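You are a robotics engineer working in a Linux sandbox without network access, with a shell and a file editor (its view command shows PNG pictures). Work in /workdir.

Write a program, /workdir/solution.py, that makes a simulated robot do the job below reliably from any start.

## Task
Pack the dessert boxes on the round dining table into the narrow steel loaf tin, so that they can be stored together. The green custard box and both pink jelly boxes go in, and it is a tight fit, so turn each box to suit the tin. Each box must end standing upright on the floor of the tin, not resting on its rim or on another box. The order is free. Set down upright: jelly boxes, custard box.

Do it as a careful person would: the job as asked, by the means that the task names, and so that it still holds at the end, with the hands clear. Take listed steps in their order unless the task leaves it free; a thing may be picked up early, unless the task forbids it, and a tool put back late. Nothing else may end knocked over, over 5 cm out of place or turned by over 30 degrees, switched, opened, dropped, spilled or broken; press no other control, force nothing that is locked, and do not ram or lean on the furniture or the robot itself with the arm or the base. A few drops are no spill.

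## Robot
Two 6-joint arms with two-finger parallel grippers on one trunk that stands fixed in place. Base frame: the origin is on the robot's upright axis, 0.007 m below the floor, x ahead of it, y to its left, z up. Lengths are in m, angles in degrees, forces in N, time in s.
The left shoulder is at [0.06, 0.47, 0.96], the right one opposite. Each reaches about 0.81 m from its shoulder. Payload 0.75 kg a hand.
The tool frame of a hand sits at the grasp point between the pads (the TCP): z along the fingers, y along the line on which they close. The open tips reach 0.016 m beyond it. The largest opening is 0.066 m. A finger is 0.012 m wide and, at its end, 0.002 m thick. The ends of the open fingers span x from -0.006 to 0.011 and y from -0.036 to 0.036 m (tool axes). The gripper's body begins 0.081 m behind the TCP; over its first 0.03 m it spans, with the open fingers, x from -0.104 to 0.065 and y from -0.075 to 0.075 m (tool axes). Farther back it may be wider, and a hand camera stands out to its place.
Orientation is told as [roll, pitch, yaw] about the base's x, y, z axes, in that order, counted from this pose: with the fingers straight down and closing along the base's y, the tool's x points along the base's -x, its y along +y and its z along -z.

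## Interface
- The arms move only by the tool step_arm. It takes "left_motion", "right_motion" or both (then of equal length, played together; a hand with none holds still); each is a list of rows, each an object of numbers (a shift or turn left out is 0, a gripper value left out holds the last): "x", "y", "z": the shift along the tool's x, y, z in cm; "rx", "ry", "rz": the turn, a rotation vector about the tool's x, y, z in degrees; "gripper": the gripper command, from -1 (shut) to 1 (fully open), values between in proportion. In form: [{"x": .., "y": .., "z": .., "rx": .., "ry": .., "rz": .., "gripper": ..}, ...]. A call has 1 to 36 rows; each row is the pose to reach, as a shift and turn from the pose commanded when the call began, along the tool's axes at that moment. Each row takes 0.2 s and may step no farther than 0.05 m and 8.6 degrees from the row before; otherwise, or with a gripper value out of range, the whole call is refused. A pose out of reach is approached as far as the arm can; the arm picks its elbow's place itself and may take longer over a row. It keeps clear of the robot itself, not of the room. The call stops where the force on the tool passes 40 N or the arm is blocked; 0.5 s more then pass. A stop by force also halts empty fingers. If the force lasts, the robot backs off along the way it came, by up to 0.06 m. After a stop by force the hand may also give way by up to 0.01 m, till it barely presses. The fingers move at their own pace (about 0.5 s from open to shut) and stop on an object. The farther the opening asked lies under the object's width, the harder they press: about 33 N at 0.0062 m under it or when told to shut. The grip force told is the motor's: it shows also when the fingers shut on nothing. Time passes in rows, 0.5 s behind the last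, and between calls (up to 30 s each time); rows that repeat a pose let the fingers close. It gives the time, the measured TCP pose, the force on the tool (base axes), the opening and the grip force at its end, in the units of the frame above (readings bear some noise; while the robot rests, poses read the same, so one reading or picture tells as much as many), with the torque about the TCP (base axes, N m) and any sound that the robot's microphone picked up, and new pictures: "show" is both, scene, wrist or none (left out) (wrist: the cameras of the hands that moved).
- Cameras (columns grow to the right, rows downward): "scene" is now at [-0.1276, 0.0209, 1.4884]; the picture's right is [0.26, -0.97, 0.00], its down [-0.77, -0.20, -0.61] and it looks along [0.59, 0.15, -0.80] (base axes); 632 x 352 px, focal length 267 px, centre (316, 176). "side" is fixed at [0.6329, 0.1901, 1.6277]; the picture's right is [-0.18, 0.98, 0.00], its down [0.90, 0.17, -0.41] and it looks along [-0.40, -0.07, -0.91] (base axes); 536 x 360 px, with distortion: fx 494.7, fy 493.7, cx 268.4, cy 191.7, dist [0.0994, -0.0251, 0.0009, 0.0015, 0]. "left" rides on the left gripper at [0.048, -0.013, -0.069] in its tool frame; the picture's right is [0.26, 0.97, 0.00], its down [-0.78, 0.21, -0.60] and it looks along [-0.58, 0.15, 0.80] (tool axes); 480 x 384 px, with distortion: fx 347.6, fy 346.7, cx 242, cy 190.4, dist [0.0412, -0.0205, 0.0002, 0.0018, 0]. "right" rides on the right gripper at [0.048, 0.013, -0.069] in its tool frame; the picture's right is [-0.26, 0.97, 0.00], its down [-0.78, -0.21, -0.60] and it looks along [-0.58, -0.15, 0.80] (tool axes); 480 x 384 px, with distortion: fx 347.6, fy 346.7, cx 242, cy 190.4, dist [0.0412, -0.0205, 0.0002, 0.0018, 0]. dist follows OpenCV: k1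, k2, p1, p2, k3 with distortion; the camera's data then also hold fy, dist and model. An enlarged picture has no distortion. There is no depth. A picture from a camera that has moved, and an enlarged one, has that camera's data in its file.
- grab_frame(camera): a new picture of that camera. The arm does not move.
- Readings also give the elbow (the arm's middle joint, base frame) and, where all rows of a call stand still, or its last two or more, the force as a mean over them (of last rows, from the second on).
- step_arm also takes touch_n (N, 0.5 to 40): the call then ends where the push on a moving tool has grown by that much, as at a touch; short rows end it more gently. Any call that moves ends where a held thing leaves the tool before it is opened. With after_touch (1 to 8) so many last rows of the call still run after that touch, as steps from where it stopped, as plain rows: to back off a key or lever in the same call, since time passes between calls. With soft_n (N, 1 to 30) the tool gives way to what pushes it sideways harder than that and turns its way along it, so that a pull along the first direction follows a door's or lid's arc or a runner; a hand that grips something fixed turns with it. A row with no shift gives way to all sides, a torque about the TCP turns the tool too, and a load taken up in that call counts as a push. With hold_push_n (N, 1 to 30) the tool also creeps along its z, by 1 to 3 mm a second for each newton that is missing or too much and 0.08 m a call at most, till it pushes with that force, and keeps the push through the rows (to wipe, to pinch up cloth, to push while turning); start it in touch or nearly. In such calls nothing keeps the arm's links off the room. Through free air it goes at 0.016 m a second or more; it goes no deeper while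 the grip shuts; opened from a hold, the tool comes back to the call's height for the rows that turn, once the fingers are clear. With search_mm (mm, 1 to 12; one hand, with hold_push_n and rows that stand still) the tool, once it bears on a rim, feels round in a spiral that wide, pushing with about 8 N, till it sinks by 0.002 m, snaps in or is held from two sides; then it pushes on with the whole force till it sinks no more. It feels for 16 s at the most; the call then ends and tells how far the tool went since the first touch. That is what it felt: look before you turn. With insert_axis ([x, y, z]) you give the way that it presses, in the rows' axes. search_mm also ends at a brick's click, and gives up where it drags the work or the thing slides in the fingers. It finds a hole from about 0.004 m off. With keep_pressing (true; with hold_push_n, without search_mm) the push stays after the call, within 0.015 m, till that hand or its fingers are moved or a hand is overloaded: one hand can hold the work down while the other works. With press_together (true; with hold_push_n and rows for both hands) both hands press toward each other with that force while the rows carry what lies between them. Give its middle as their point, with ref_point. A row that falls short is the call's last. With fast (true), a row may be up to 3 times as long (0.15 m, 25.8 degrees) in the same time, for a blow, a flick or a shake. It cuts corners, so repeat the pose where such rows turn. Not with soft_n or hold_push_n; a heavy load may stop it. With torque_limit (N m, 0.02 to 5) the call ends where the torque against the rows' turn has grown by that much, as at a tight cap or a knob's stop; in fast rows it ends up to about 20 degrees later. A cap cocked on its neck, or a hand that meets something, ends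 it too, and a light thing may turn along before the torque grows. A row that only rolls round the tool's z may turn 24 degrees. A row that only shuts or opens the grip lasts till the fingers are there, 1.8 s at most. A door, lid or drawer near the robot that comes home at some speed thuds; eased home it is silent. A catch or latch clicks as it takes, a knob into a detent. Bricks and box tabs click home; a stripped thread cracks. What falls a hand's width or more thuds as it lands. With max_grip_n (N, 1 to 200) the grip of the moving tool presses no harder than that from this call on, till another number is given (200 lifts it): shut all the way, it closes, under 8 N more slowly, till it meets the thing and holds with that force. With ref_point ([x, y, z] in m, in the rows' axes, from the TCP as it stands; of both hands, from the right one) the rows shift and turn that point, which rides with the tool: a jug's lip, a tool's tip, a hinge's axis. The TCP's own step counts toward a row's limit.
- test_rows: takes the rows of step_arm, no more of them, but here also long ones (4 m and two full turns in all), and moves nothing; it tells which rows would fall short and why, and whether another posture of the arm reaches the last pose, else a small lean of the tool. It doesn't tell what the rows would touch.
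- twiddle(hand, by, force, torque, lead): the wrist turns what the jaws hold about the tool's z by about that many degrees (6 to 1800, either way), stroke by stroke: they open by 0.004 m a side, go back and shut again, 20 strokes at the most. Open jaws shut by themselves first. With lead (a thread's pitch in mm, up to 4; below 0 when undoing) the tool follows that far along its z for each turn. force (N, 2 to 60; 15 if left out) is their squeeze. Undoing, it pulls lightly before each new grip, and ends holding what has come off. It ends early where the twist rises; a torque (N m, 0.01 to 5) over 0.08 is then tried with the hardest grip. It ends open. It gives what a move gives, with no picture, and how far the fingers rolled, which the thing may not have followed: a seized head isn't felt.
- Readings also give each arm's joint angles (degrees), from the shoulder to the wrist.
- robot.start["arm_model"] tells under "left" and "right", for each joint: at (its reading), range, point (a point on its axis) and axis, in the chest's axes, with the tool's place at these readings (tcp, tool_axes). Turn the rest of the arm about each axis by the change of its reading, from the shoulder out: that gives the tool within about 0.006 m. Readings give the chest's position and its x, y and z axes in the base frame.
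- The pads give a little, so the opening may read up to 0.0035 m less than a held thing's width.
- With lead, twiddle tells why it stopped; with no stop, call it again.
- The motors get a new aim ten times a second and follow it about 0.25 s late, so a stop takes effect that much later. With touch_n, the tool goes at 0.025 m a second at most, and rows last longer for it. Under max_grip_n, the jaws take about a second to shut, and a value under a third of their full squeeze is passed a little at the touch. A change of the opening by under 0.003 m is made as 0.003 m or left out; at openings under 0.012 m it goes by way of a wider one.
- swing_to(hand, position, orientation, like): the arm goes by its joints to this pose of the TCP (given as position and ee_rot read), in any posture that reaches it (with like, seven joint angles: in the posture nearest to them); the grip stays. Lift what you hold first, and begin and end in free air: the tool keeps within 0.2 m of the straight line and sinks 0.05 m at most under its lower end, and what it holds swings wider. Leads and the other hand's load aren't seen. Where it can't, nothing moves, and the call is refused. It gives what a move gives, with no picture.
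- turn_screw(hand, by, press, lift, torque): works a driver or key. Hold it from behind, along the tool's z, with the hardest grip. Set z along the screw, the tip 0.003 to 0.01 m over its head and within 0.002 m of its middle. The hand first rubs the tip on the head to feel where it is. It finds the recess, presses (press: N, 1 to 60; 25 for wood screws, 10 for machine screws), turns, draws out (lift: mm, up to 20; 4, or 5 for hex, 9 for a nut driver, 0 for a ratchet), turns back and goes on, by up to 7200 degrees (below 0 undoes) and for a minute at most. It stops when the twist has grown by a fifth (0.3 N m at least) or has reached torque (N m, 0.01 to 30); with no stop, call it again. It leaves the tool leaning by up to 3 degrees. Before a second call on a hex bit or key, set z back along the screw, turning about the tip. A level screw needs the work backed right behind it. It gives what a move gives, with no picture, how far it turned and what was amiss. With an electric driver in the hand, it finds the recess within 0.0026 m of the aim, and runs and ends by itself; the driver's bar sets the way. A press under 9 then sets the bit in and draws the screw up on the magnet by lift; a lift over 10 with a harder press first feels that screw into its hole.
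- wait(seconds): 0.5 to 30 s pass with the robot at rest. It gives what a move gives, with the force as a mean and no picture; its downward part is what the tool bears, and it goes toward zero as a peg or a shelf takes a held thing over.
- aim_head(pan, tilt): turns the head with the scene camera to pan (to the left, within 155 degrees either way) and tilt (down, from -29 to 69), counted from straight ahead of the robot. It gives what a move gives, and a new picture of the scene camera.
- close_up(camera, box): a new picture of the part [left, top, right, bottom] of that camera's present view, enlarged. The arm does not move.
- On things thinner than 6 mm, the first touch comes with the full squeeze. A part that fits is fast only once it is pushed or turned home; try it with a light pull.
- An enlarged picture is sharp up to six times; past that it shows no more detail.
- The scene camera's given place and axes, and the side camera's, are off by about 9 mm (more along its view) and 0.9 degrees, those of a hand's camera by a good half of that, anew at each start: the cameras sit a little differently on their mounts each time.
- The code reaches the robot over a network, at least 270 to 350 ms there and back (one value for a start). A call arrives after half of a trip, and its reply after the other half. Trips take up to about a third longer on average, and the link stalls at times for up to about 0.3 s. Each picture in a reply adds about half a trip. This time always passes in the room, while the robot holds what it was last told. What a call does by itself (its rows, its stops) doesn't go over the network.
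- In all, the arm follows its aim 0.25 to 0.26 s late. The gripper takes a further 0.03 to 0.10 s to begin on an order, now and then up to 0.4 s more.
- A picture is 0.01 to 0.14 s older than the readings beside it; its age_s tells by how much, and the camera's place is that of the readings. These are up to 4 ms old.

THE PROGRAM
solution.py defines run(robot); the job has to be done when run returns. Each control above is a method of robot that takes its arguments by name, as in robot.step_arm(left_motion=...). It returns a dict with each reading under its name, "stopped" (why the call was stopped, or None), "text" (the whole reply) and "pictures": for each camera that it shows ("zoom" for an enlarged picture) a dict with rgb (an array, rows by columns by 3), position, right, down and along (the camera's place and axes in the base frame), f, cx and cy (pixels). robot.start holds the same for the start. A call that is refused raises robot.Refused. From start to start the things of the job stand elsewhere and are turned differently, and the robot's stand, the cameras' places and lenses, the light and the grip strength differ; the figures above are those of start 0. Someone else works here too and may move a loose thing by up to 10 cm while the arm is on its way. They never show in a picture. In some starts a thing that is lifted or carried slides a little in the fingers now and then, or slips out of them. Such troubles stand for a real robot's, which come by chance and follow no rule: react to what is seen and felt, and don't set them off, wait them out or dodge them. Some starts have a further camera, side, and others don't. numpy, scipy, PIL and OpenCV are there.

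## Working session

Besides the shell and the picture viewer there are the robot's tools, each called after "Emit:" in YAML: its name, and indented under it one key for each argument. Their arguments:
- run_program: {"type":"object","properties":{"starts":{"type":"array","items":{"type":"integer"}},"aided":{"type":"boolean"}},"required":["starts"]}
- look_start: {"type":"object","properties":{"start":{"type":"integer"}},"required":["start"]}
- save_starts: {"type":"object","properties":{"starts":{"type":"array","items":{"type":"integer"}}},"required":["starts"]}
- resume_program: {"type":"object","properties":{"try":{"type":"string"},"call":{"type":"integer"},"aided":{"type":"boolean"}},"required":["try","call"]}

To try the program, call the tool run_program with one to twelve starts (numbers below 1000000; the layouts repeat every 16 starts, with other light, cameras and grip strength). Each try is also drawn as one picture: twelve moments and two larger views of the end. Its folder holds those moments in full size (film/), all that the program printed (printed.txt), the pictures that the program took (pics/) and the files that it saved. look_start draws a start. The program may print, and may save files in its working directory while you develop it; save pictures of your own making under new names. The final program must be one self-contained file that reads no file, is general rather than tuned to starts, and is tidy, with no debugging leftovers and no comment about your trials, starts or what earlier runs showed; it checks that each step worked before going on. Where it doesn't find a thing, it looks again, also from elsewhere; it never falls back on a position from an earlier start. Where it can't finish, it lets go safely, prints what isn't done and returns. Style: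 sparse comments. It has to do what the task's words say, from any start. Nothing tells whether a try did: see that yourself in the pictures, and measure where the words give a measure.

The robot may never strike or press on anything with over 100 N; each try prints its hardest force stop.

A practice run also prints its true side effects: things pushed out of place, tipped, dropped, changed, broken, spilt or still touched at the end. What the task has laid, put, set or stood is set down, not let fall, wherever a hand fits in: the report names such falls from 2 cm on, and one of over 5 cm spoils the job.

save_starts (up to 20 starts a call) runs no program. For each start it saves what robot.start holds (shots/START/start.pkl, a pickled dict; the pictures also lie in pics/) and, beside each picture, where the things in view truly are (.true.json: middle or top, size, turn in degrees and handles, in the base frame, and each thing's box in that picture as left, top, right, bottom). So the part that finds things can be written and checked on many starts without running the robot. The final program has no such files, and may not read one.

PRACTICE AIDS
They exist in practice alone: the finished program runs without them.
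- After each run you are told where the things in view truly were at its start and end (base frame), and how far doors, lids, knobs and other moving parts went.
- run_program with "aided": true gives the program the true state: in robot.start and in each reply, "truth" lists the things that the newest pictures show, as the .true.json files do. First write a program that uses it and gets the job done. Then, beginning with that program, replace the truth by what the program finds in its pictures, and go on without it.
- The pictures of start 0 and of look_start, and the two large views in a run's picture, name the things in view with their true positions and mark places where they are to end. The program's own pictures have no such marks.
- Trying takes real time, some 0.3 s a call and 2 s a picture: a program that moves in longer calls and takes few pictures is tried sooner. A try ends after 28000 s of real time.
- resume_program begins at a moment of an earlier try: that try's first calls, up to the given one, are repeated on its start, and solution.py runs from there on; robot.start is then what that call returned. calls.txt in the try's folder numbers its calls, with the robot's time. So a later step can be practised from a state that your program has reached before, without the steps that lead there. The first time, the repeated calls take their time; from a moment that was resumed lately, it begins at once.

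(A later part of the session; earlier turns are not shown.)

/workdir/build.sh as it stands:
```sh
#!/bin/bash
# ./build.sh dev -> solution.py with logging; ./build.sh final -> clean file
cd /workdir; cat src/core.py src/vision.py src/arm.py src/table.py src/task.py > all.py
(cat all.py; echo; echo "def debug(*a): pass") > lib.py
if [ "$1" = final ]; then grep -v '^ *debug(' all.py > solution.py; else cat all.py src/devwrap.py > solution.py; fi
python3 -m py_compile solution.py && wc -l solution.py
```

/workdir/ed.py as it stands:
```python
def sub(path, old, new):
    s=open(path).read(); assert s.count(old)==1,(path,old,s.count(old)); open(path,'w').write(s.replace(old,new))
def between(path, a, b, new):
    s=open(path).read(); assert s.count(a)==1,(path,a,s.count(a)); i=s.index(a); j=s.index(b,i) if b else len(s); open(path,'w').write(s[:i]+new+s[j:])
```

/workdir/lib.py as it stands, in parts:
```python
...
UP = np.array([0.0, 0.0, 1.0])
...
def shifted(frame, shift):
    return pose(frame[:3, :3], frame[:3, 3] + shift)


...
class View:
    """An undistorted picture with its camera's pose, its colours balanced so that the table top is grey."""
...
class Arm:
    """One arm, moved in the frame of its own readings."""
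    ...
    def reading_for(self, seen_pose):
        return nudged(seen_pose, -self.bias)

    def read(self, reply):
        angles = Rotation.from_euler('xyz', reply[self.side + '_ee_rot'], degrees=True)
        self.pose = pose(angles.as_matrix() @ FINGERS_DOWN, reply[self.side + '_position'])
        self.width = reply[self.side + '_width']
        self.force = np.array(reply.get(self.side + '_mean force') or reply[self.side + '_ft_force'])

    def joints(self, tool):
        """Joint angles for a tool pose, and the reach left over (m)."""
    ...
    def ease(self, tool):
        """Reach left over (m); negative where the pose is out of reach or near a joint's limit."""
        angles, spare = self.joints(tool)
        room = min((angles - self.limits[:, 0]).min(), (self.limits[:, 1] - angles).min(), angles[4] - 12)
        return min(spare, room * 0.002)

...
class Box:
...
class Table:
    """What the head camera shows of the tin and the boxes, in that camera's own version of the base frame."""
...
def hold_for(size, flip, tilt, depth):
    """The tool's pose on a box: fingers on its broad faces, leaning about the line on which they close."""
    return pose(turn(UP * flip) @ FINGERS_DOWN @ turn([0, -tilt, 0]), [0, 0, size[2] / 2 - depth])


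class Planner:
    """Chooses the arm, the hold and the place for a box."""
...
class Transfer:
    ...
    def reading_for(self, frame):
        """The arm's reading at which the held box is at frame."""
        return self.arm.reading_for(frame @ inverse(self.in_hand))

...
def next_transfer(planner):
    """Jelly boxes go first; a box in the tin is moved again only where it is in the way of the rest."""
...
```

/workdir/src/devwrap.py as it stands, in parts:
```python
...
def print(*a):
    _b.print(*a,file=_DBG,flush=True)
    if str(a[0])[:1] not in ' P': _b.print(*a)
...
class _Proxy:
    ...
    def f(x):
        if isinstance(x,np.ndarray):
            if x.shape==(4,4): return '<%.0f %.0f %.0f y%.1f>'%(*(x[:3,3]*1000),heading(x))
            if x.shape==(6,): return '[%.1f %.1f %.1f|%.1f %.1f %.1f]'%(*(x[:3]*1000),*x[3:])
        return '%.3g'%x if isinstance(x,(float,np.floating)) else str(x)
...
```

```bash
cd /workdir && cat src/task.py; cat src/devwrap.py
```

```text
# ---------------------------------------------------------------- planning

def hold_for(size, flip, tilt, depth):
    """The tool's pose on a box: fingers on its broad faces, leaning about the line on which they close."""
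    return pose(turn(UP * flip) @ FINGERS_DOWN @ turn([0, -tilt, 0]), [0, 0, size[2] / 2 - depth])


class Planner:
    """Chooses the arm, the hold and the place for a box."""

    ENDS = {'jelly': (1, -1), 'custard': (0,)}
    GRIPS = list(itertools.product((0, 180), range(-70, 36, 5), (0.018, 0.003)))

    def __init__(self, table, arms):
        self.table, self.arms = table, arms
        self.failed_holds = []

    def slot(self, box, end):
        """A box's place in the tin: across one end (+1 or -1), or lengthwise between the others (0)."""
        table = self.table
        along = end * (TIN_FLOOR[0] / 2 - box.size[1] / 2 - 0.012)
        if end == 0:
            spans = [table.footprint(other)[:, 0] for other in table.boxes if other is not box and table.in_tin(other)]
            low = max([span.max() for span in spans if span.mean() < 0], default=-0.06)
            high = min([span.min() for span in spans if span.mean() > 0], default=0.06)
            along = (low + high) / 2
        return table.tin @ pose(turn(UP * 90 * abs(end)), [along, 0, (box.size[2] - TIN_SIZE[2]) / 2 + TIN_FLOOR[2]])

    def misplacement(self, box):
        """How far a box's corners are from those of the nearest slot."""
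        return min(apart(slot, box.frame)[0] + np.radians(abs(wrap(heading(slot) - heading(box.frame), 180))) * 0.04
                   for slot in (self.slot(box, end) for end in self.ENDS[box.kind]))

    def is_free(self, box, frame, margin):
        others = [other.block() for other in self.table.boxes if other is not box]
        return clearance(apply(frame, lattice(box.size, 0.015)), others) > margin

    def costs(self, box, frame, watched=False):
        """How awkward each workable (arm, grip) is for a box standing at frame."""
        result = {}
        obstacles = self.table.obstacles(box)
        lift = UP * (0.092 if box.kind == 'jelly' else 0.115)
        opening = round(box.size[1] + 0.014, 3)
        for arm, grip in itertools.product(self.arms, self.GRIPS):
            tool = frame @ hold_for(box.size, *grip)
            reading = arm.reading_for(tool)
            ease = min(arm.ease(reading), arm.ease(shifted(reading, lift)))
            if ease < 0.004:
                continue
            room = clearance(apply(tool, hand_points(opening)), obstacles)
            if room < 0.003:
                continue
            cost = (((grip[1] + 5) / (30 if grip[1] < 0 else 20)) ** 2 + (max(0.03 - ease, 0) / 0.011) ** 2
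                    + abs(arm.joints(reading)[0][5]) / 200 + 100 * max(0.012 - room, 0) + 150 * (0.018 - grip[2]))
            failures = sum(np.dot(apart(tool, other), [25, 0.1]) < 1 for other in self.failed_holds)
            cost += 2 * max(failures - 1, 0)
            if watched:
                foot = apply(shifted(frame, lift), lattice(box.size * [1, 1, 0], 0.015) - UP * box.size[2] * 0.4)
                cost += 5 * (hidden(foot, self.table.camera.eye, hand_blocks(shifted(tool, lift), opening)).mean() > 0.9)
            result[arm, grip] = cost
        return result

    def transfers(self, source, picks, targets):
        """All ways (cost, arm, grip, end, frame) from a source to one of the targets."""
        return [(cost + places[key] + apart(source, frame)[1] / 90 + 3 * apart(source, frame)[0], *key, end, frame)
                for end, frame, places in targets for key, cost in picks.items() if key in places]

    def resting_places(self, box, count=40):
        """Free places on the table, those best reached by both arms first."""
        table = self.table
        spots = sorted(np.mgrid[0.26:0.52:0.015, -0.3:0.3:0.015].reshape(2, -1).T,
                       key=lambda spot: max(np.linalg.norm(spot - arm.shoulder[:2]) for arm in self.arms))
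        frames = (pose(turn(UP * (heading(box.frame) + yaw)), np.r_[spot, table.height + box.size[2] / 2])
                  for spot in spots if table.is_bare(spot, 0.065) for yaw in (0, 45, -45, 90, -90))
        free = (frame for frame in frames
                if clearance(apply(frame, lattice(box.size, 0.015)), table.obstacles(box)) > 0.03)
        return list(itertools.islice(free, count))

    def plan(self, box):
        """The best way into the tin; where that is too awkward, to a spot from which it is easier."""
        targets = []
        for end in self.ENDS[box.kind]:
            if self.is_free(box, self.slot(box, end), 0.003):
                for flip in (0, 180):
                    frame = self.slot(box, end) @ pose(turn(UP * flip))
                    targets.append((end, frame, self.costs(box, frame, watched=True)))
        picks = self.costs(box, box.frame)
        ways = self.transfers(box.frame, picks, targets)
        if picks and targets and min((way[0] for way in ways), default=np.inf) > 6:
            for frame in self.resting_places(box):
                costs = self.costs(box, frame)
                onward = min((way[0] for way in self.transfers(frame, costs, targets)), default=np.inf)
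                if onward < 8:
                    ways += [(way[0] + onward + 3, *way[1:])
                             for way in self.transfers(box.frame, picks, [(None, frame, costs)])]
        return min(ways, key=lambda way: way[0], default=None)


# ---------------------------------------------------------------- handling

def overhead(arm, table, tool):
    """The pose, raised till the whole hand is above everything on the table."""
    lowest = apply(tool, hand_points(MAX_OPENING))[:, 2].min() + arm.bias[2]
    return arm.within_reach(shifted(tool, UP * max(table.height + 0.175 - lowest, 0)))


def park(arm, table, outward=0.0):
    home = pose(FINGERS_DOWN, arm.shoulder + [0.22, arm.sign * outward, 0.1])
    if apart(home, arm.pose)[0] > 0.035:
        arm.move(overhead(arm, table, arm.pose), home, pace=0.04)
    if arm.width < MAX_OPENING - 0.001:
        arm.set_opening(MAX_OPENING)


class Transfer:
    """Takes one box to its slot in the tin (end as in Planner.slot) or to a spot on the table (end None)."""

    GRIP_FORCE = 15

    def __init__(self, planner, box, arm, grip, end, target):
        self.planner, self.table, self.box, self.arm = planner, planner.table, box, arm
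        self.grip, self.end, self.target = grip, end, target
        self.outline = BoxOutline(box.kind)
        self.source = box.frame
        self.in_hand = self.balance = None

    def run(self):
        try:
            self.grasp()
            self.carry()
            self.line_up()
            self.set_down()
        except Setback:
            self.planner.failed_holds.append(self.source @ hold_for(self.box.size, *self.grip))
            self.give_back()
            raise
        finally:
            self.withdraw()

    def reading_for(self, frame):
        """The arm's reading at which the held box is at frame."""
        return self.arm.reading_for(frame @ inverse(self.in_hand))

    def held_frame(self):
        return self.arm.seen_pose @ self.in_hand

    def track(self, view, expected, spread, drops, swings=(0,)):
        """The box in a hand picture; it may have dropped (m) or swung (degrees) from where it is expected."""
        arm = self.arm
        starts = [shifted(arm.pose @ pose(turn([0, swing, 0])) @ inverse(arm.pose) @ expected, UP * -drop)
                  for drop in drops for swing in swings]
        return best_fit(view, self.outline, expected, spread, starts, pivot=arm.pose[:3, 3], search=0.006, reach=0.005,
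                        blocks=hand_blocks(arm.pose, arm.width + 0.003, fingers_only=True))

    def sight(self):
        """Looks at the box from above and returns its pose in the arm's frame."""
        arm, box = self.arm, self.box
        flip, tilt, _ = self.grip
        seen = box.frame @ hold_for(box.size, flip, min(tilt, 5), -0.02) @ pose(position=[0.042, 0, -0.062])
        while clearance(apply(seen, hand_points(MAX_OPENING)), self.table.obstacles()) < 0.03:
            seen = shifted(seen, UP * 0.01)
        lookout = arm.within_reach(arm.reading_for(seen))
        arm.move(overhead(arm, self.table, lookout), lookout, pace=0.035, opening=MAX_OPENING)
        view = arm.look()
        arm.calibrate(view)
        self.balance = view.balance
        expected = shifted(box.frame, -arm.bias[:3])
        top = apply(expected, UP * box.size[2] / 2)
        spread = [0.03, 0.03, 0.015, 3, 3, 4]
        starts = [shifted(expected, UP * rise) for rise in (-0.025, -0.012, 0, 0.012, 0.025)]
        starts += [wrap_patch(view, box.kind, patch, expected, spread) for patch in patches(view, box.kind, 5, 600)[:2]]
        fit = best_fit(view, self.outline, expected, spread, starts, pivot=top, search=0.03, reach=0.008,
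                       blocks=hand_blocks(arm.pose, arm.width, fingers_only=True))
        debug('sight', difference(fit.frame, expected), fit.support, fit.seen)
        if fit.merit < 0.65 or apart(fit.frame, expected)[0] > 0.06 or self.table.has_moved(box, arm.blocks()):
            raise Setback(f'the {box.kind} box is not where it was')
        return fit.frame

    def grasp(self):
        arm, box = self.arm, self.box
        hold = hold_for(box.size, *self.grip)
        frame = self.sight()
        narrow = round(box.size[1] + 0.014, 3)
        roomy = clearance(apply(box.frame @ hold, hand_points(MAX_OPENING)), self.table.obstacles(box)) > 0.01
        clear = self.grip[2] + 0.03
        for rise, within in ((clear + 0.005, 0.004), (clear, 0.002), (0.0, 0.0015)):
            for _ in range(3):
                arm.settle(shifted(frame @ hold, UP * rise), within)
                view = arm.look(self.balance)
                fit = self.track(view, frame, [0.004, 0.004, 0.003, 1.5, 1.5, 1.5], (-0.004, 0, 0.004))
                debug('approach', rise, difference(fit.frame @ hold, frame @ hold), fit.support, fit.seen)
                if fit.support < 0.65:
                    raise Setback(f'the {box.kind} box is not between the fingers')
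                frame = fit.frame
                if apart(shifted(frame @ hold, UP * rise), arm.pose)[0] < 2 * within:
                    break
            if not roomy and arm.width > narrow + 0.003:
                arm.set_opening(narrow)
        in_hand = inverse(arm.pose) @ frame
        arm.bias = difference(box.frame @ inverse(in_hand), arm.pose)
        debug('bias', arm.bias)
        self.in_hand = in_hand
        arm.set_opening(0, max_grip_n=self.GRIP_FORCE)
        self.check_hold()

    def holding(self):
        return self.in_hand is not None and -0.005 < self.arm.width - self.box.size[1] < 0.006

    def bite(self):
        """How far below the top of the box the fingertips are."""
        return self.box.size[2] / 2 - apply(inverse(self.in_hand), UP * FINGERTIP)[2]

    def check_hold(self):
        """Makes sure that the box is in the fingers, and sees how it sits there."""
        arm = self.arm
        view = arm.look(self.balance)
        expected = arm.pose @ self.in_hand
        fit = self.track(view, expected, [0.003, 0.003, 0.006, 2, 2, 2], (0, 0.005, 0.01))
        if fit.support < 0.9:
            slid = self.track(view, expected, [0.008, 0.008, 0.03, 6, 6, 3], np.arange(-0.025, 0.05, 0.005), (-12, 0, 12))
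            fit = slid if slid.merit > fit.support + 0.07 else fit
        debug('hold', difference(fit.frame, expected), fit.support, fit.seen, arm.width)
        # A box that can't be made out is taken to hang as low as it can.
        found = fit.support > 0.65
        self.in_hand = inverse(arm.pose) @ (fit.frame if found else shifted(expected, UP * -self.bite()))
        self.box.frame = self.held_frame()
        if self.bite() < 0.01:
            arm.play([arm.command])
        if not (found and self.holding()):
            raise Setback(f'the {self.box.kind} box is not seen in the fingers')

    def retarget(self):
        """Follows the tin where it has been moved."""
        if self.end is not None:
            ends = [end for end in {self.end, -self.end}
                    if self.planner.is_free(self.box, self.planner.slot(self.box, end), 0.002)]
            options = [(end, self.planner.slot(self.box, end) @ pose(turn(UP * flip))) for end in ends for flip in (0, 180)]
        else:
            room = clearance(apply(self.target, lattice(self.box.size, 0.015)), self.table.obstacles(self.box))
            options = [(None, self.target)] if room > 0.015 else []
        options = [(end, frame) for end, frame in options if self.arm.ease(self.reading_for(self.above(frame))) > 0.001]
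        if not options:
            raise Setback(f'the place for the {self.box.kind} box is taken or out of reach')
        self.end, self.target = min(options, key=lambda option: np.dot(apart(option[1], self.target), [1, 0.002]))

    def above(self, frame):
        """The pose from which the box is lowered to frame: just over whatever stands around it."""
        points = apply(frame, lattice(self.box.size, 0.015))
        tops = [apply(block[0], corners(block[1]))[:, 2].max() for block in self.table.obstacles(self.box)
                if clearance(points, [block]) < 0.025]
        return shifted(frame, UP * (max(tops, default=self.table.height + 0.01) + 0.018 - points[:, 2].min()))

    def lift(self):
        """Raises the box till its way to the target is clear; returns the level for its middle on that way."""
        arm, table, start, goal = self.arm, self.table, self.held_frame(), self.above(self.target)
        points = np.vstack([apply(self.in_hand, lattice(self.box.size, 0.015)), hand_points(round(arm.width, 3))])
        level = max(start[2, 3], goal[2, 3])
        if np.linalg.norm(difference(goal, start)[:2]) > 0.025:
            level = max(level, table.height + 0.08 + self.box.size[2] / 2)
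        while level < table.height + 0.24:
            way = arm.path(*(self.reading_for(at_level(frame, level)) for frame in (start, goal)), 0.015, 8)
            swept = np.vstack([apply(nudged(tool, arm.bias), points) for tool in way])
            if clearance(swept, table.obstacles(self.box)) > 0.017:
                break
            level += 0.005
        if level > start[2, 3] + 0.004:
            arm.settle(arm.within_reach(self.reading_for(at_level(start, level)), 0.002), 0.005)
            self.check_hold()
        return level

    def cross(self, level):
        arm, goal = self.arm, self.above(self.target)
        ends = [self.reading_for(at_level(frame, level)) for frame in (self.held_frame(), goal)]
        arm.move(*(arm.within_reach(tool, 0.002) for tool in ends), pace=0.025)
        arm.settle(self.reading_for(goal), 0.003)

    def carry(self):
        self.table.survey(self.arm.blocks(), self.box)
        self.retarget()
        bite = self.bite()
        level = self.lift()
        if self.bite() < bite / 2:
            raise Setback(f'the {self.box.kind} box has slid down in the fingers')
        self.cross(level)

    def line_up(self):
        """Steers the box over its place, watching both with the head camera."""
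        arm, table, box = self.arm, self.table, self.box
        bias_at_grasp = arm.bias.copy()
        for tolerance in np.linspace(1, 2.5, 6) * (3 if self.end is None else 1):
            self.check_hold()
            view = table.zoom((table.tin[:3, 3] + box.frame[:3, 3]) / 2, 0.135)
            rim = table.fit_tin(view, table.tin, arm.blocks() + [other.block(0.003) for other in table.boxes], 0.006)
            debug('rim', difference(rim.frame, table.tin), rim.support, rim.seen)
            if self.end is not None and (rim.support < 0.8 or apart(rim.frame, table.tin)[0] > 0.003):
                before = self.target
                table.survey(arm.blocks(), box)
                self.retarget()
                if np.dot(apart(before, self.target), [1, 0.001]) > 0.012:
                    self.cross(self.lift())
                    continue
            expected = nudged(arm.pose, bias_at_grasp) @ self.in_hand
            starts = [shifted(box.frame, [x, y, 0]) for x, y in itertools.product((0, -0.012, 0.012), repeat=2)]
            fit = best_fit(view, self.outline, expected, [0.008, 0.008, 0.0012, 1.5, 1.3, 0.8], starts, search=0.01,
                           reach=0.004, pivot=arm.seen_pose[:3, 3], blocks=arm.blocks() + table.obstacles(box))
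            debug('held', difference(fit.frame, expected), fit.support, fit.seen, 'off', difference(fit.frame, self.above(self.target)))
            if fit.support > 0.65:
                arm.bias = difference(fit.frame @ inverse(self.in_hand), arm.pose)
            elif fit.seen > 2:
                break
            miss = difference(self.above(self.target), self.held_frame())
            if np.linalg.norm(miss[:2]) < 0.002 * tolerance and np.linalg.norm(miss[3:]) < 1.5 * tolerance:
                return
            arm.settle(self.reading_for(self.above(self.target)))
        raise Setback(f'the {box.kind} box could not be lined up with its place')

    def height(self):
        return self.held_frame()[2, 3] - self.target[2, 3]

    def set_down(self):
        """Lowers the box till it stands, and only then opens the fingers."""
        arm = self.arm
        for stop in (0.04, 0.012):
            steps = max(int(np.ceil((self.height() - stop) / 0.012)), 0)
            for rise in np.linspace(self.height(), stop, steps + 1)[1:]:
                for _ in range(2):
                    arm.move(self.reading_for(shifted(self.target, UP * rise)), pace=0.008)
                    debug('lower', rise, difference(self.held_frame(), shifted(self.target, UP * rise)), arm.force[2])
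                    if self.height() < rise + 0.006:
                        break
                else:
                    raise Setback(f'the {self.box.kind} box meets something on its way down')
            self.check_hold()
        self.touch_down()
        if self.height() > 0.007:
            self.check_hold()
            if self.height() > 0.009:
                raise Setback(f'the {self.box.kind} box does not get down to the floor')
        self.release()

    def touch_down(self):
        """Creeps down till the hand no longer follows, then takes the pressure off."""
        arm = self.arm
        trail = [(arm.command, self.height())]
        while len(trail) < 4 or trail[-4][1] - trail[-1][1] > 0.0025:
            if self.height() < -0.045:
                raise Setback(f'the {self.box.kind} box finds no ground')
            arm.play([shifted(arm.command, UP * -0.0025)] * 2)
            trail.append((arm.command, self.height()))
        debug('touch', *(round(level * 1000, 1) for _, level in trail), difference(self.held_frame(), self.target))
        arm.play([shifted(trail[-4][0], UP * 0.003)])

    def release(self):
        self.in_hand = None
        self.arm.set_opening(self.box.size[1] + 0.014)
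        self.box.frame = self.target

    def give_back(self):
        """Stands a box that is still in the fingers on the table again; failing that, on what is below it."""
        arm, box, table = self.arm, self.box, self.table
        for last_try in (False, False, True):
            try:
                arm.play([arm.command])
                if not self.holding():
                    return
                box.frame, self.target = self.held_frame(), self.source
                if last_try or apart(box.frame, self.source)[0] < 0.008:
                    self.touch_down()
                    break
                if clearance(apply(self.source, lattice(box.size, 0.015)), table.obstacles(box)) < 0.008:
                    self.target = max(self.planner.resting_places(box), default=self.source,
                                      key=lambda spot: arm.ease(self.reading_for(spot)))
                self.cross(self.lift())
                self.set_down()
                return
            except Setback as setback:
                print(f'Putting the box back: {setback}')
        self.release()

    def withdraw(self):
        arm = self.arm
        if arm.seen_pose[2, 3] < self.table.height + self.box.size[2] + 0.03:
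            top = arm.within_reach(shifted(arm.pose, UP * 0.06), 0.002)
            arm.move(nudged(arm.pose, 0.25 * difference(top, arm.pose)), pace=0.008)
            debug('up', difference(arm.pose, top))
            arm.move(top, pace=0.015)
        park(arm, self.table)


# ---------------------------------------------------------------- the job

def next_transfer(planner):
    """Jelly boxes go first; a box in the tin is moved again only where it is in the way of the rest."""
    table = planner.table
    waiting = [box for box in table.boxes if table.stands(box) and not table.in_tin(box)]
    groups = [[box for box in waiting if box.kind == kind] for kind in ('jelly', 'custard')]
    packed = sorted(filter(table.in_tin, table.boxes), key=planner.misplacement, reverse=True)
    groups += [[box] for box in packed if waiting and planner.misplacement(box) > 0.006]
    for boxes in groups:
        plans = [(plan, box) for box in boxes for plan in [planner.plan(box)] if plan]
        if plans:
            plan, box = min(plans, key=lambda entry: entry[0][0])
            debug('PLAN', box.kind, plan[0], plan[1].side, *plan[2], plan[3], plan[4])
            return Transfer(planner, box, *plan[1:])
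    return None


def run(robot):
    table = Table(robot)
    arms = [Arm(robot, side) for side in ('left', 'right')]
    planner = Planner(table, arms)
    total = sum(Table.COUNTS.values())
    viewpoints = [(0, 52, 0.0), (12, 46, 0.1), (-12, 58, 0.1), (0, 52, 0.05)]
    fruitless, aimed = 0, None
    for remaining in reversed(range(20)):
        pan, tilt, outward = viewpoints[fruitless]
        fruitless += 1
        try:
            for arm in arms:
                park(arm, table, outward)
            if aimed != (pan, tilt):
                table.aim(pan, tilt)
                aimed = pan, tilt
            table.survey()
            if sum(map(table.in_tin, table.boxes)) == total:
                print('All three boxes stand in the tin.')
                return
            if remaining and (len(table.boxes) == total or fruitless == len(viewpoints)):
                transfer = next_transfer(planner)
                if transfer:
                    fruitless = 0
                    transfer.run()
        except Setback as setback:
            print(f'Looking again: {setback}')
        for arm, other in zip(arms, arms[::-1]):
            if not arm.bias[3:].any():
                arm.bias[:3] = other.bias[:3]
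        if fruitless == len(viewpoints):
            break
    for kind, count in Table.COUNTS.items():
        packed = sum(table.in_tin(box) for box in table.boxes if box.kind == kind)
        if packed < count:
            print(f'Not done: {count - packed} {kind} box(es) not standing in the tin.')


import pickle as _pickle, time as _time
_LOG=[]
import builtins as _b
_DBG=open('dbg.txt','w')
def print(*a):
    _b.print(*a,file=_DBG,flush=True)
    if str(a[0])[:1] not in ' P': _b.print(*a)
def NOTE(*a): _LOG.append(('note',a,None))
class _Proxy:
    def __init__(s,r): s._r=r; s.start=r.start; s.Refused=r.Refused; _LOG.append(('start',{},r.start))
    def __getattr__(s,n):
        f=getattr(s._r,n)
        def g(**kw):
            r=f(**kw); _LOG.append((n,kw,r))
            extra=[l for l in r['text'].split('\n') if 'sound' in l or 'heard' in l or 'stopped' in l]
            if extra: print('!!',sum(x[0] not in ('note','start') for x in _LOG),extra)
            return r
        return g
_run=run
def run(robot):
    t=_time.process_time()
    try: _run(_Proxy(robot))
    finally:
        _pickle.dump(_LOG,open('log.pkl','wb'))
        print('cpu',round(_time.process_time()-t))
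def debug(*a):
    def f(x):
        if isinstance(x,np.ndarray):
            if x.shape==(4,4): return '<%.0f %.0f %.0f y%.1f>'%(*(x[:3,3]*1000),heading(x))
            if x.shape==(6,): return '[%.1f %.1f %.1f|%.1f %.1f %.1f]'%(*(x[:3]*1000),*x[3:])
        return '%.3g'%x if isinstance(x,(float,np.floating)) else str(x)
    NOTE(*a); print(' #%d'%sum(x[0] not in ('note','start') for x in _LOG),*map(f,a))

_fb=Table.find_box
def _find_box(s,kind,spot,cover,without,earlier):
    r=_fb(s,kind,spot,cover,without,earlier)
    NOTE('find_box',dict(kind=kind,spot=spot,cover=cover,without=without,earlier=[(b.kind,b.frame) for b in earlier],boxes=[(b.kind,b.frame) for b in s.boxes],tin=s.tin,height=s.height,result=r and r.frame))
    return r
Table.find_box=_find_box
_bf=best_fit
def best_fit(view,outline,expected,spread,starts,**o):
    r=_bf(view,outline,expected,spread,starts,**o)
    NOTE('best_fit',dict(frame=view.frame,kind=outline.kind,expected=expected,spread=spread,starts=starts,options=o,result=r.frame,support=r.support))
    return r
```

```bash
cd /workdir && cat tr.py; cat fric.py | head -40; grep -n "PLAN" runs/008_start58/dbg.txt; ls runs | tr '\n' ' '
```

```text
import sys,pickle
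from logs import *
run=sys.argv[1]; a,b=int(sys.argv[2]),int(sys.argv[3])
L=[x for x in pickle.load(open(f'runs/{run}/log.pkl','rb')) if x[0]!='note']
for n in range(a,b+1):
    name,kw,r=L[n]; s=[x for x in('left','right') if x+'_motion' in kw]
    if s: s=s[0]; print(n,'t%.1f'%r['t'],s[0],len(kw[s+'_motion']),np.array(r[s+'_position'])*1000,np.array(r[s+'_ee_rot']),'w%.1f'%(r[s+'_width']*1000),r[s+'_finger_force'],np.array(r[s+'_ft_force']),(r['stopped'] or '')[:17])
    else: print(n,name,{k[0]:[np.round(np.r_[f[:3,3]*1000]).astype(int).tolist() for f in v] for k,v in truth_of(r.get('truth') or []).items()})
import pickle,numpy as np,cv2
from lib import *
np.set_printoptions(precision=2,suppress=True,linewidth=150)
class R: pass
img=np.full((900,1800,3),255,np.uint8); row=0
for s in [3,4,6,7,8,9,13,16]:
    L=[x for x in pickle.load(open(f'runs/004_start{s}/log.pkl','rb')) if x[0]!='note']
    r=R(); r.start=L[0][2]
    for side in ('left','right'):
        a=Arm(r,side); D=[]; prev=a.joints(a.pose)[0]
        a.command=pose(FINGERS_DOWN,a.pose[:3,3])
        for n,k,rep in L:
            if n=='step_arm' and side+'_motion' in k:
                w=k[side+'_motion'][-1]
                a.command=a.command@pose(turn([w['rx'],w['ry'],w['rz']]),np.array([w['x'],w['y'],w['z']])/100)
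                a.read(rep); q=a.joints(a.pose)[0]; qc=a.joints(a.command)[0]
                D.append((qc-q,q-prev,q,len(k[side+'_motion']))); prev=q
        e=np.array([d[0] for d in D]); m=np.array([d[1] for d in D])
        up=np.array([np.median(e[m[:,j]>.15,j]) for j in range(6)]); dn=np.array([np.median(e[m[:,j]<-.15,j]) for j in range(6)])
        print(s,side,'half',(up-dn)/2,'mid',(up+dn)/2)
        if s in (4,8) :
            for j in range(6):
                ox,oy=j*300+150,row*225+112
                cv2.line(img,(ox-140,oy),(ox+140,oy),(200,200,200)); cv2.line(img,(ox,oy-100),(ox,oy+100),(200,200,200))
                for ee,mm in zip(e[:,j],m[:,j]): cv2.circle(img,(int(ox+np.arcsinh(mm*5)*20),int(oy-ee*50)),2,(0,0,200),-1)
            row+=1
cv2.imwrite('pics/a.png',cv2.resize(img,None,fx=.7,fy=.7,interpolation=cv2.INTER_AREA))
5: #8 PLAN jelly 1.88 left 0 0 0.018 1 <324 124 817 y0.5>
23: #37 PLAN jelly 1.86 left 0 0 0.018 1 <324 124 817 y0.5>
58: #99 PLAN jelly 1.94 right 180 0 0.018 -1 <325 -22 817 y-179.5>
88: #150 PLAN custard 1.07 left 180 0 0.018 0 <325 51 837 y90.5>
113: #202 PLAN custard 1.39 left 180 5 0.018 0 <325 51 837 y90.5>
002_start0 003_start0 003_start15 004_start1 004_start13 004_start15 004_start16 004_start2 004_start3 004_start4 004_start5 004_start6 004_start7 004_start8 004_start9 005_start0 005_start1 005_start15 006_start34 006_start35 006_start36 006_start37 006_start38 006_start39 006_start40 006_start41 006_start42 006_start43 006_start44 006_start45 007_start35 007_start36 007_start40 007_start43 007_start44 007_start45 007_start46 007_start47 007_start48 007_start49 007_start53 007_start57 008_start36 008_start38 008_start43 008_start44 008_start50 008_start51 008_start52 008_start54 008_start55 008_start56 008_start58 008_start59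 
```

```bash
cd /workdir && cat > f2.py <<'EOF'
import pickle,glob,sys,numpy as np
from lib import *
np.set_printoptions(precision=2,suppress=True,linewidth=150)
class R: pass
D=[]
for run in sorted(sum((glob.glob(f'runs/{p}_*') for p in sys.argv[1:]),[])):
    L=[x for x in pickle.load(open(f'{run}/log.pkl','rb')) if x[0]!='note']
    r=R(); r.start=L[0][2]; out=[]
    for side in ('left','right'):
        a=Arm(r,side); best=(0,)
        for i,(n,k,rep) in enumerate(L):
            if n=='step_arm' and side+'_motion' in k:
                a.read(rep); q,sp=a.joints(a.pose); f=np.linalg.norm(rep[side+'_ft_force'])
                D.append((sp,q[2],f))
                best=max(best,(round(f,1),i,round(sp*1000,1),round(q[2],1)))
        out.append(best)
    print(run[5:],*[tuple(map(float,o)) for o in out])
D=np.array(D)
for lo,hi in zip([-1,2,4,6,8,10,15,20,30,50],[2,4,6,8,10,15,20,30,50,500]):
    m=(D[:,0]*1000>=lo)&(D[:,0]*1000<hi)
    if m.any(): print(lo,hi,m.sum(),D[m,1].mean().round(1),np.percentile(D[m,2],[50,90,100]))
EOF
python3 f2.py 007 008
```

```text
007_start35 (39.9, 156.0, 21.7, 42.1) (30.3, 97.0, 60.5, 62.9)
007_start36 (29.2, 153.0, 59.8, 62.6) (36.9, 69.0, 28.4, 46.5)
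007_start40 (39.6, 141.0, 7.2, 28.9) (29.8, 67.0, 41.2, 53.8)
007_start43 (26.2, 290.0, 32.8, 49.2) (31.8, 90.0, 40.1, 53.3)
007_start44 (33.3, 215.0, 33.3, 49.5) (23.1, 124.0, 89.5, 74.4)
007_start45 (28.6, 128.0, 51.9, 59.1) (31.0, 82.0, 26.7, 45.5)
007_start46 (35.9, 142.0, 28.3, 46.5) (23.4, 87.0, 67.6, 66.0)
007_start47 (32.7, 141.0, 18.4, 39.6) (32.8, 92.0, 32.6, 49.0)
007_start48 (30.6, 139.0, 29.6, 47.3) (35.8, 67.0, 27.6, 46.0)
007_start49 (34.0, 144.0, 23.0, 43.0) (28.4, 96.0, 49.6, 58.0)
007_start53 (36.2, 135.0, 18.8, 39.9) (31.2, 68.0, 38.6, 52.4)
007_start57 (31.2, 126.0, 20.1, 40.9) (37.6, 93.0, 19.5, 40.4)
008_start36 (25.6, 173.0, 83.8, 72.3) (35.2, 92.0, 33.9, 49.8)
008_start38 (30.1, 174.0, 24.0, 43.6) (23.3, 143.0, 68.6, 66.4)
008_start43 (23.9, 137.0, 86.0, 73.1) (36.1, 87.0, 23.2, 43.1)
008_start44 (29.4, 139.0, 52.8, 59.5) (32.0, 31.0, 42.2, 54.3)
008_start50 (33.3, 179.0, 35.8, 50.9) (24.1, 115.0, 60.9, 63.1)
008_start51 (32.6, 176.0, 21.1, 41.6) (32.7, 90.0, 50.4, 58.4)
008_start52 (24.7, 148.0, 85.2, 72.8) (37.3, 94.0, 25.3, 44.5)
008_start54 (29.6, 38.0, 46.3, 56.4) (30.9, 96.0, 42.9, 54.7)
008_start55 (22.2, 126.0, 78.9, 70.4) (38.2, 89.0, 16.6, 38.2)
008_start56 (33.9, 150.0, 26.1, 45.1) (32.9, 71.0, 45.3, 55.9)
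008_start58 (38.4, 176.0, 28.5, 46.6) (17.5, 139.0, 88.9, 74.2)
008_start59 (27.4, 214.0, 55.7, 60.8) (31.7, 149.0, 19.0, 40.1)
-1 2 1 20.4 [21.13 21.13 21.13]
2 4 2 22.3 [33.1  34.04 34.27]
6 8 3 28.2 [32.12 38.08 39.57]
8 10 1 30.9 [35.01 35.01 35.01]
10 15 8 34.2 [25.03 35.04 35.81]
15 20 31 39.5 [13.17 34.68 38.23]
20 30 97 44.4 [22.8  35.66 39.95]
30 50 357 53.1 [10.85 29.59 36.09]
50 500 2575 85.1 [ 8.01 20.26 32.7 ]
```

```bash
cd /workdir && grep -l "Planner" *.py; cat logs.py; ls shots; cat b5.py | head -50; grep -h PLAN runs/00[78]*/dbg.txt | awk '{print $3,$5,$6,$7,$8,$9}' | sort | uniq -c | sort -k2
```

```text
all.py
lib.py
solution.py
import pickle,numpy as np,cv2
def pics(run):
    L=pickle.load(open(f'runs/{run}/log.pkl','rb')); note=None; out=[]; last=None
    for i,(n,k,r) in enumerate(L):
        if n=='note': note=k; continue
        if 'left_position' in r: last=r
        for cam,p in (r.get('pictures') or {}).items():
            out.append(dict(i=i,call=n,cam=cam,p=p,note=note,truth=r.get('truth'),r=last,kw=k))
        note=None
    return out
def sheet(ims,cols,path,h=None,labels=None):
    if h: ims=[cv2.resize(i,(int(i.shape[1]*h/i.shape[0]),h),interpolation=cv2.INTER_AREA) for i in ims]
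    W=max(i.shape[1] for i in ims);H=max(i.shape[0] for i in ims)
    M=np.zeros((H*((len(ims)+cols-1)//cols),W*cols,3),np.uint8)
    for k,i in enumerate(ims):
        i=np.ascontiguousarray(i).copy()
        if labels: cv2.putText(i,str(labels[k]),(3,12),0,0.42,(255,255,0),1)
        M[k//cols*H:k//cols*H+i.shape[0],k%cols*W:k%cols*W+i.shape[1]]=i
    cv2.imwrite(path,M[...,::-1])
def draw(fit,frame=None):
    v=fit.view; m=np.ascontiguousarray((255*(np.clip(v.rgb,0,255)/255)**.7).astype(np.uint8))
    from lib import hidden
    for ends,_,st in fit.outline.edges(fit.frame if frame is None else frame,v.eye):
        P=np.linspace(ends[0],ends[1],14)
        for q,h in zip(v.project(P),hidden(P,v.eye,fit.blocks)):
            if np.abs(q).max()<3000: cv2.circle(m,tuple(int(t) for t in np.round(q)),1,(0,80,255) if h else (255,255,0),-1)
    return m
def truth_of(T):
    from lib import pose,turn,UP
    out={'jelly':[],'custard':[],'tin':[]}
    for t in T:
        if t['name']=='loaf tin':
            if 'top' not in t: continue
            t=dict(t,centre=np.array(t['top'])+[0,0,0.031])
        k={'jelly powder box':'jelly','custard powder box':'custard','loaf tin':'tin'}.get(t['name'])
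        if k: out[k].append(pose(turn(UP*(t['yaw']+(90 if k=='tin' else 0))),t['centre']))
    return out
def tool(r,s):
    from lib import pose,Rotation,FINGERS_DOWN
    return pose(Rotation.from_euler('xyz',r[s+'_ee_rot'],degrees=True).as_matrix()@FINGERS_DOWN,r[s+'_position'])
MM=np.array([1e3,1e3,1e3,1,1,1])
np.set_printoptions(precision=1,suppress=True,linewidth=170)
0
1
10
11
12
13
14
15
16
17
18
19
2
3
4
5
6
7
8
9
import os; os.environ['OMP_NUM_THREADS']='1'; os.environ['OPENBLAS_NUM_THREADS']='1'
from fits import *
cv2.setNumThreads(1)
from multiprocessing import Pool
PERT=3
if len(sys.argv)>1: exec(sys.argv[1])
def work(run):
    out=[]
    for c in [c for c in cases(run) if c['what']=='hold'][:30:2]:
        v=view_of(c); T=tool(c['last'],c['cam'])
        def rel(f):
            h=inverse(T)@f; n=h[:3,1]*np.sign(h[1,1])
            return np.r_[np.degrees(n[2]),np.degrees(n[0]),apply(inverse(h),[0,0,0])[1]*1000*np.sign(h[1,1])]
        h=inverse(T)@c['result']; n=h[:3,1]*np.sign(h[1,1]); h=pose(turn(np.degrees(np.cross(n,[0,1,0]))))@h; h[1,3]=0
        f=Fit(v,BoxOutline(c['kind']),T@pose(turn([PERT*(-1)**len(out),0,0]))@h,[.003,.003,.006,3,3,3],**c['options'])
        out.append((c['cam'][0]+c['kind'][0],rel(c['result']),rel(f.frame),f.support,c['n'],overlay(v,c['kind'],[f.frame,T@h],c['options']['blocks']) if abs(rel(f.frame)[0])>3 else None))
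    return run,out
with Pool(2) as p: R=p.map(work,sorted(r.split('/')[1] for r in glob.glob('runs/006*')),1)
A=[]
for run,o in R:
    s=run[9:]
    for k in sorted({x[0] for x in o}):
        N=np.array([x[2] for x in o if x[0]==k and x[3]>.6]); A+=[np.r_[x[1],x[2]] for x in o if x[0]==k and x[3]>.6]
        s+=f" {k} {np.median(N,0)}±{N.std(0)} s{min(x[3] for x in o if x[0]==k):.2f}"
    if len(sys.argv)==1: print(s)
print(sys.argv[1:],np.sqrt((np.array(A)**2).mean(0))[3:],np.abs(A).max(0)[3:],{k:np.median([x[2] for _,o in R for x in o if x[0]==k],0) for k in ('lj','rj','lc')})

W=[max(((abs(x[2][0]),run,x) for x in o if x[3]>.6),key=lambda t:t[0]) for run,o in R]; W=sorted(W,key=lambda t:-t[0])[:6]
W=[w for w in W if w[0]>3]
if W: sheet([w[2][5] for w in W],3,'/tmp/a.png',labels=[f"{w[1]} {w[2][4]} {w[2][2]}" for w in W])
      2 custard left 0 -15 0.018 0
      7 custard left 0 -20 0.018 0
      2 custard left 0 -25 0.018 0
      1 custard left 0 -30 0.018 0
      1 custard left 0 -40 0.018 0
      1 custard left 0 -5 0.018 0
      8 custard left 180 -5 0.018 0
      7 custard left 180 0 0.018 0
      4 custard left 180 5 0.018 0
      2 jelly left 0 -10 0.003 -1
      1 jelly left 0 -15 0.003 -1
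      1 jelly left 0 -20 0.003 -1
      8 jelly left 0 0 0.018 -1
     23 jelly left 0 0 0.018 1
      2 jelly left 0 10 0.003 -1
      1 jelly left 180 0 0.018 -1
      3 jelly left 180 0 0.018 1
      1 jelly right 0 -15 0.003 -1
      2 jelly right 0 -5 0.018 None
     12 jelly right 0 0 0.018 -1
      1 jelly right 0 0 0.018 None
      1 jelly right 0 5 0.018 None
      1 jelly right 180 -20 0.003 -1
      8 jelly right 180 0 0.018 -1
      2 jelly right 180 5 0.018 None
```

```bash
cd /workdir && cat > p1.py <<'EOF'
import os; os.environ['OMP_NUM_THREADS']='1'; os.environ['OPENBLAS_NUM_THREADS']='1'
import pickle,glob,sys,numpy as np
from lib import *
from multiprocessing import Pool
class R: pass
runs={}
for run in sorted(glob.glob('runs/00[678]_*')): runs[int(run.split('start')[1])%16]=run
def work(k):
    run=runs[k]; L=pickle.load(open(f'{run}/log.pkl','rb'))
    r=R(); r.start=L[0][2]
    arms=[Arm(r,s) for s in('left','right')]; t=Table(r)
    for n,kw,rep in L:
        if n=='aim_head': t.camera=View(rep['pictures']['scene'])
        if n=='close_up' and t.wide is None: t.wide=View(rep['pictures']['zoom'])
        if n=='note' and kw[0]=='find_box' and kw[1]['result'] is not None:
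            d=kw[1]; t.tin,t.height=d['tin'],d['height']; t.boxes=[Box(*b) for b in d['boxes']]+[Box(d['kind'],d['result'])]
        if n=='note' and kw[0]=='PLAN': break
    bias=[kw[1] for n,kw,_ in L if n=='note' and kw[0]=='bias'][0]
    p=Planner(t,arms); s=f'{k:2d}'
    for i in range(6):
        tr=next_transfer(p)
        if not tr: break
        b=tr.box; h=hold_for(b.size,*tr.grip); lift=UP*(0.092 if b.kind=='jelly' else .115)
        for a in arms: a.bias[:3]=bias[:3]
        e=[tr.arm.ease(shifted(tr.arm.reading_for(f@h),lift))*1000 for f in(b.frame,tr.target)]
        s+=f' | {b.kind[0]}{tr.arm.side[0]} {tr.grip[0]:3d} {tr.grip[1]:3d} {tr.grip[2]*1000:2.0f} {str(tr.end)[:2]:>2} ({e[0]:3.0f},{e[1]:3.0f})'
        b.frame=tr.target
    return s
with Pool(2) as p: print('\n'.join(p.map(work,sorted(runs),1)))
EOF
./build.sh dev; python3 p1.py; cp src/task.py /tmp/task0.py
python3 - <<'EOF'
from ed import *
sub('src/task.py','(max(0.03 - ease, 0) / 0.011) ** 2','(max(0.06 - ease, 0) / 0.023) ** 2')
EOF
./build.sh dev; python3 p1.py
```

```text
1299 solution.py
 0 | jl   0   0 18  1 (100,107) | jr   0   5 18 No ( 33, 81) | jl   0   0 18 -1 ( 32, 63) | cl 180  -5 18  0 ( 39, 77)
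 1 | jl   0   0 18  1 (102, 99) | jr   0   0 18 -1 ( 93, 52) | cl 180   0 18  0 ( 28, 58)
 2 | jl   0   0 18  1 (103, 84) | jr   0   0 18 -1 (101, 64) | cl   0 -25 18  0 ( 30, 88)
 3 | jl   0   0 18  1 (105, 85) | jr 180   0 18 -1 ( 94, 57) | cl   0 -20 18  0 ( 28, 78)
 4 | jl   0   0 18  1 ( 96,105) | jr 180   0 18 -1 ( 84, 26) | cl 180  -5 18  0 ( 61, 78)
 5 | jl 180   0 18  1 (104, 92) | jr   0   5 18 No ( 35, 85) | jl 180 -20  3 -1 ( 25, 53) | cl   0 -20 18  0 ( 30, 95)
 6 | jl   0   0 18  1 ( 92, 51) | jr   0   0 18 -1 ( 77, 34) | cl   0 -40 18  0 ( 29, 81)
 7 | jl   0   0 18  1 ( 96,105) | jr   0   0 18 -1 ( 80, 12) | cl 180  -5 18  0 ( 55, 80)
 8 | jl   0   0 18  1 (101, 87) | jr 180   5 18 No ( 32, 78) | jl   0 -15  3 -1 ( 50, 27) | cl   0 -25 18  0 ( 29, 94)
 9 | jl   0   0 18  1 (103, 92) | jr   0   0 18 -1 ( 83, 17) | cl   0 -20 18  0 ( 33, 96)
10 | jl   0   0 18  1 (106, 97) | jr 180   0 18 -1 (104, 70) | cl 180   5 18  0 ( 27, 61)
11 | jl   0   0 18  1 (100,103) | jr   0 -15  3 -1 ( 82, 16) | cl 180   0 18  0 ( 34, 79)
12 | jr   0   0 18 -1 ( 87, 41) | jl   0   0 18  1 ( 98,104) | cl 180  -5 18  0 ( 34, 60)
13 | jl   0   0 18  1 (105,107) | jr   0   0 18 No ( 36, 87) | jl 180 -20  3 -1 ( 20, 78) | cl 180   0 18  0 ( 33, 81)
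14 | jl   0   0 18  1 (108, 87) | jr 180   0 18 -1 (103, 68) | cl   0 -20 18  0 ( 30, 78)
15 | jl   0   0 18  1 (107, 93) | jr   0   0 18 -1 ( 81, 33) | cl   0 -10 18  0 ( 31, 55)
1299 solution.py
 0 | jl   0   0 18  1 (100,107) | jr 180 -15 18 No ( 60, 65) | jl   0   0 18 -1 ( 45, 63) | cl 180   0 18  0 ( 49, 88)
 1 | jl   0   0 18  1 (102, 99) | jr   0   0 18 -1 ( 93, 52) | cl   0 -15 18  0 ( 62, 63)
 2 | jl   0   0 18  1 (103, 84) | jr   0   0 18 -1 (101, 64) | cl   0 -30 18  0 ( 40, 94)
 3 | jl   0   0 18  1 (105, 85) | jr 180   0 18 -1 ( 94, 57) | cl   0 -30 18  0 ( 50, 90)
 4 | jl   0   0 18  1 ( 96,105) | jr 180   0 18 -1 ( 84, 26) | cl 180  -5 18  0 ( 61, 78)
 5 | jl 180   0 18  1 (104, 92) | jr 180 -40  3 -1 ( 66, 34) | cl   0 -30 18  0 ( 48, 95)
 6 | jl   0   0 18  1 ( 92, 51) | jr   0   0 18 -1 ( 77, 34) | cl   0 -45 18  0 ( 39, 72)
 7 | jl   0   0 18  1 ( 96,105) | jr   0   0 18 -1 ( 80, 12) | cl 180  -5 18  0 ( 55, 80)
 8 | jl   0   0 18  1 (101, 87) | jr 180  30  3 -1 ( 80, 21) | cl   0 -35 18  0 ( 47, 89)
 9 | jl   0   0 18  1 (103, 92) | jr   0   0 18 -1 ( 83, 17) | cl   0 -30 18  0 ( 51, 93)
10 | jl   0   0 18  1 (106, 97) | jr 180   0 18 -1 (104, 70) | cl   0 -15 18  0 ( 50, 63)
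11 | jl   0   0 18  1 (100,103) | jr   0 -15  3 -1 ( 82, 16) | cl   0 -10 18  0 ( 54, 73)
12 | jl   0   0 18  1 ( 98,104) | jr   0   0 18 -1 ( 87, 41) | cl 180   0 18  0 ( 45, 73)
13 | jl   0   0 18  1 (105,107) | jr   0  25  3 -1 ( 82, 11) | cl   0 -10 18  0 ( 52, 77)
14 | jl   0   0 18  1 (108, 87) | jr 180   0 18 -1 (103, 68) | cl   0 -30 18  0 ( 51, 92)
15 | jl   0   0 18  1 (107, 93) | jr   0   0 18 -1 ( 81, 33) | cl   0 -20 18  0 ( 55, 65)
```

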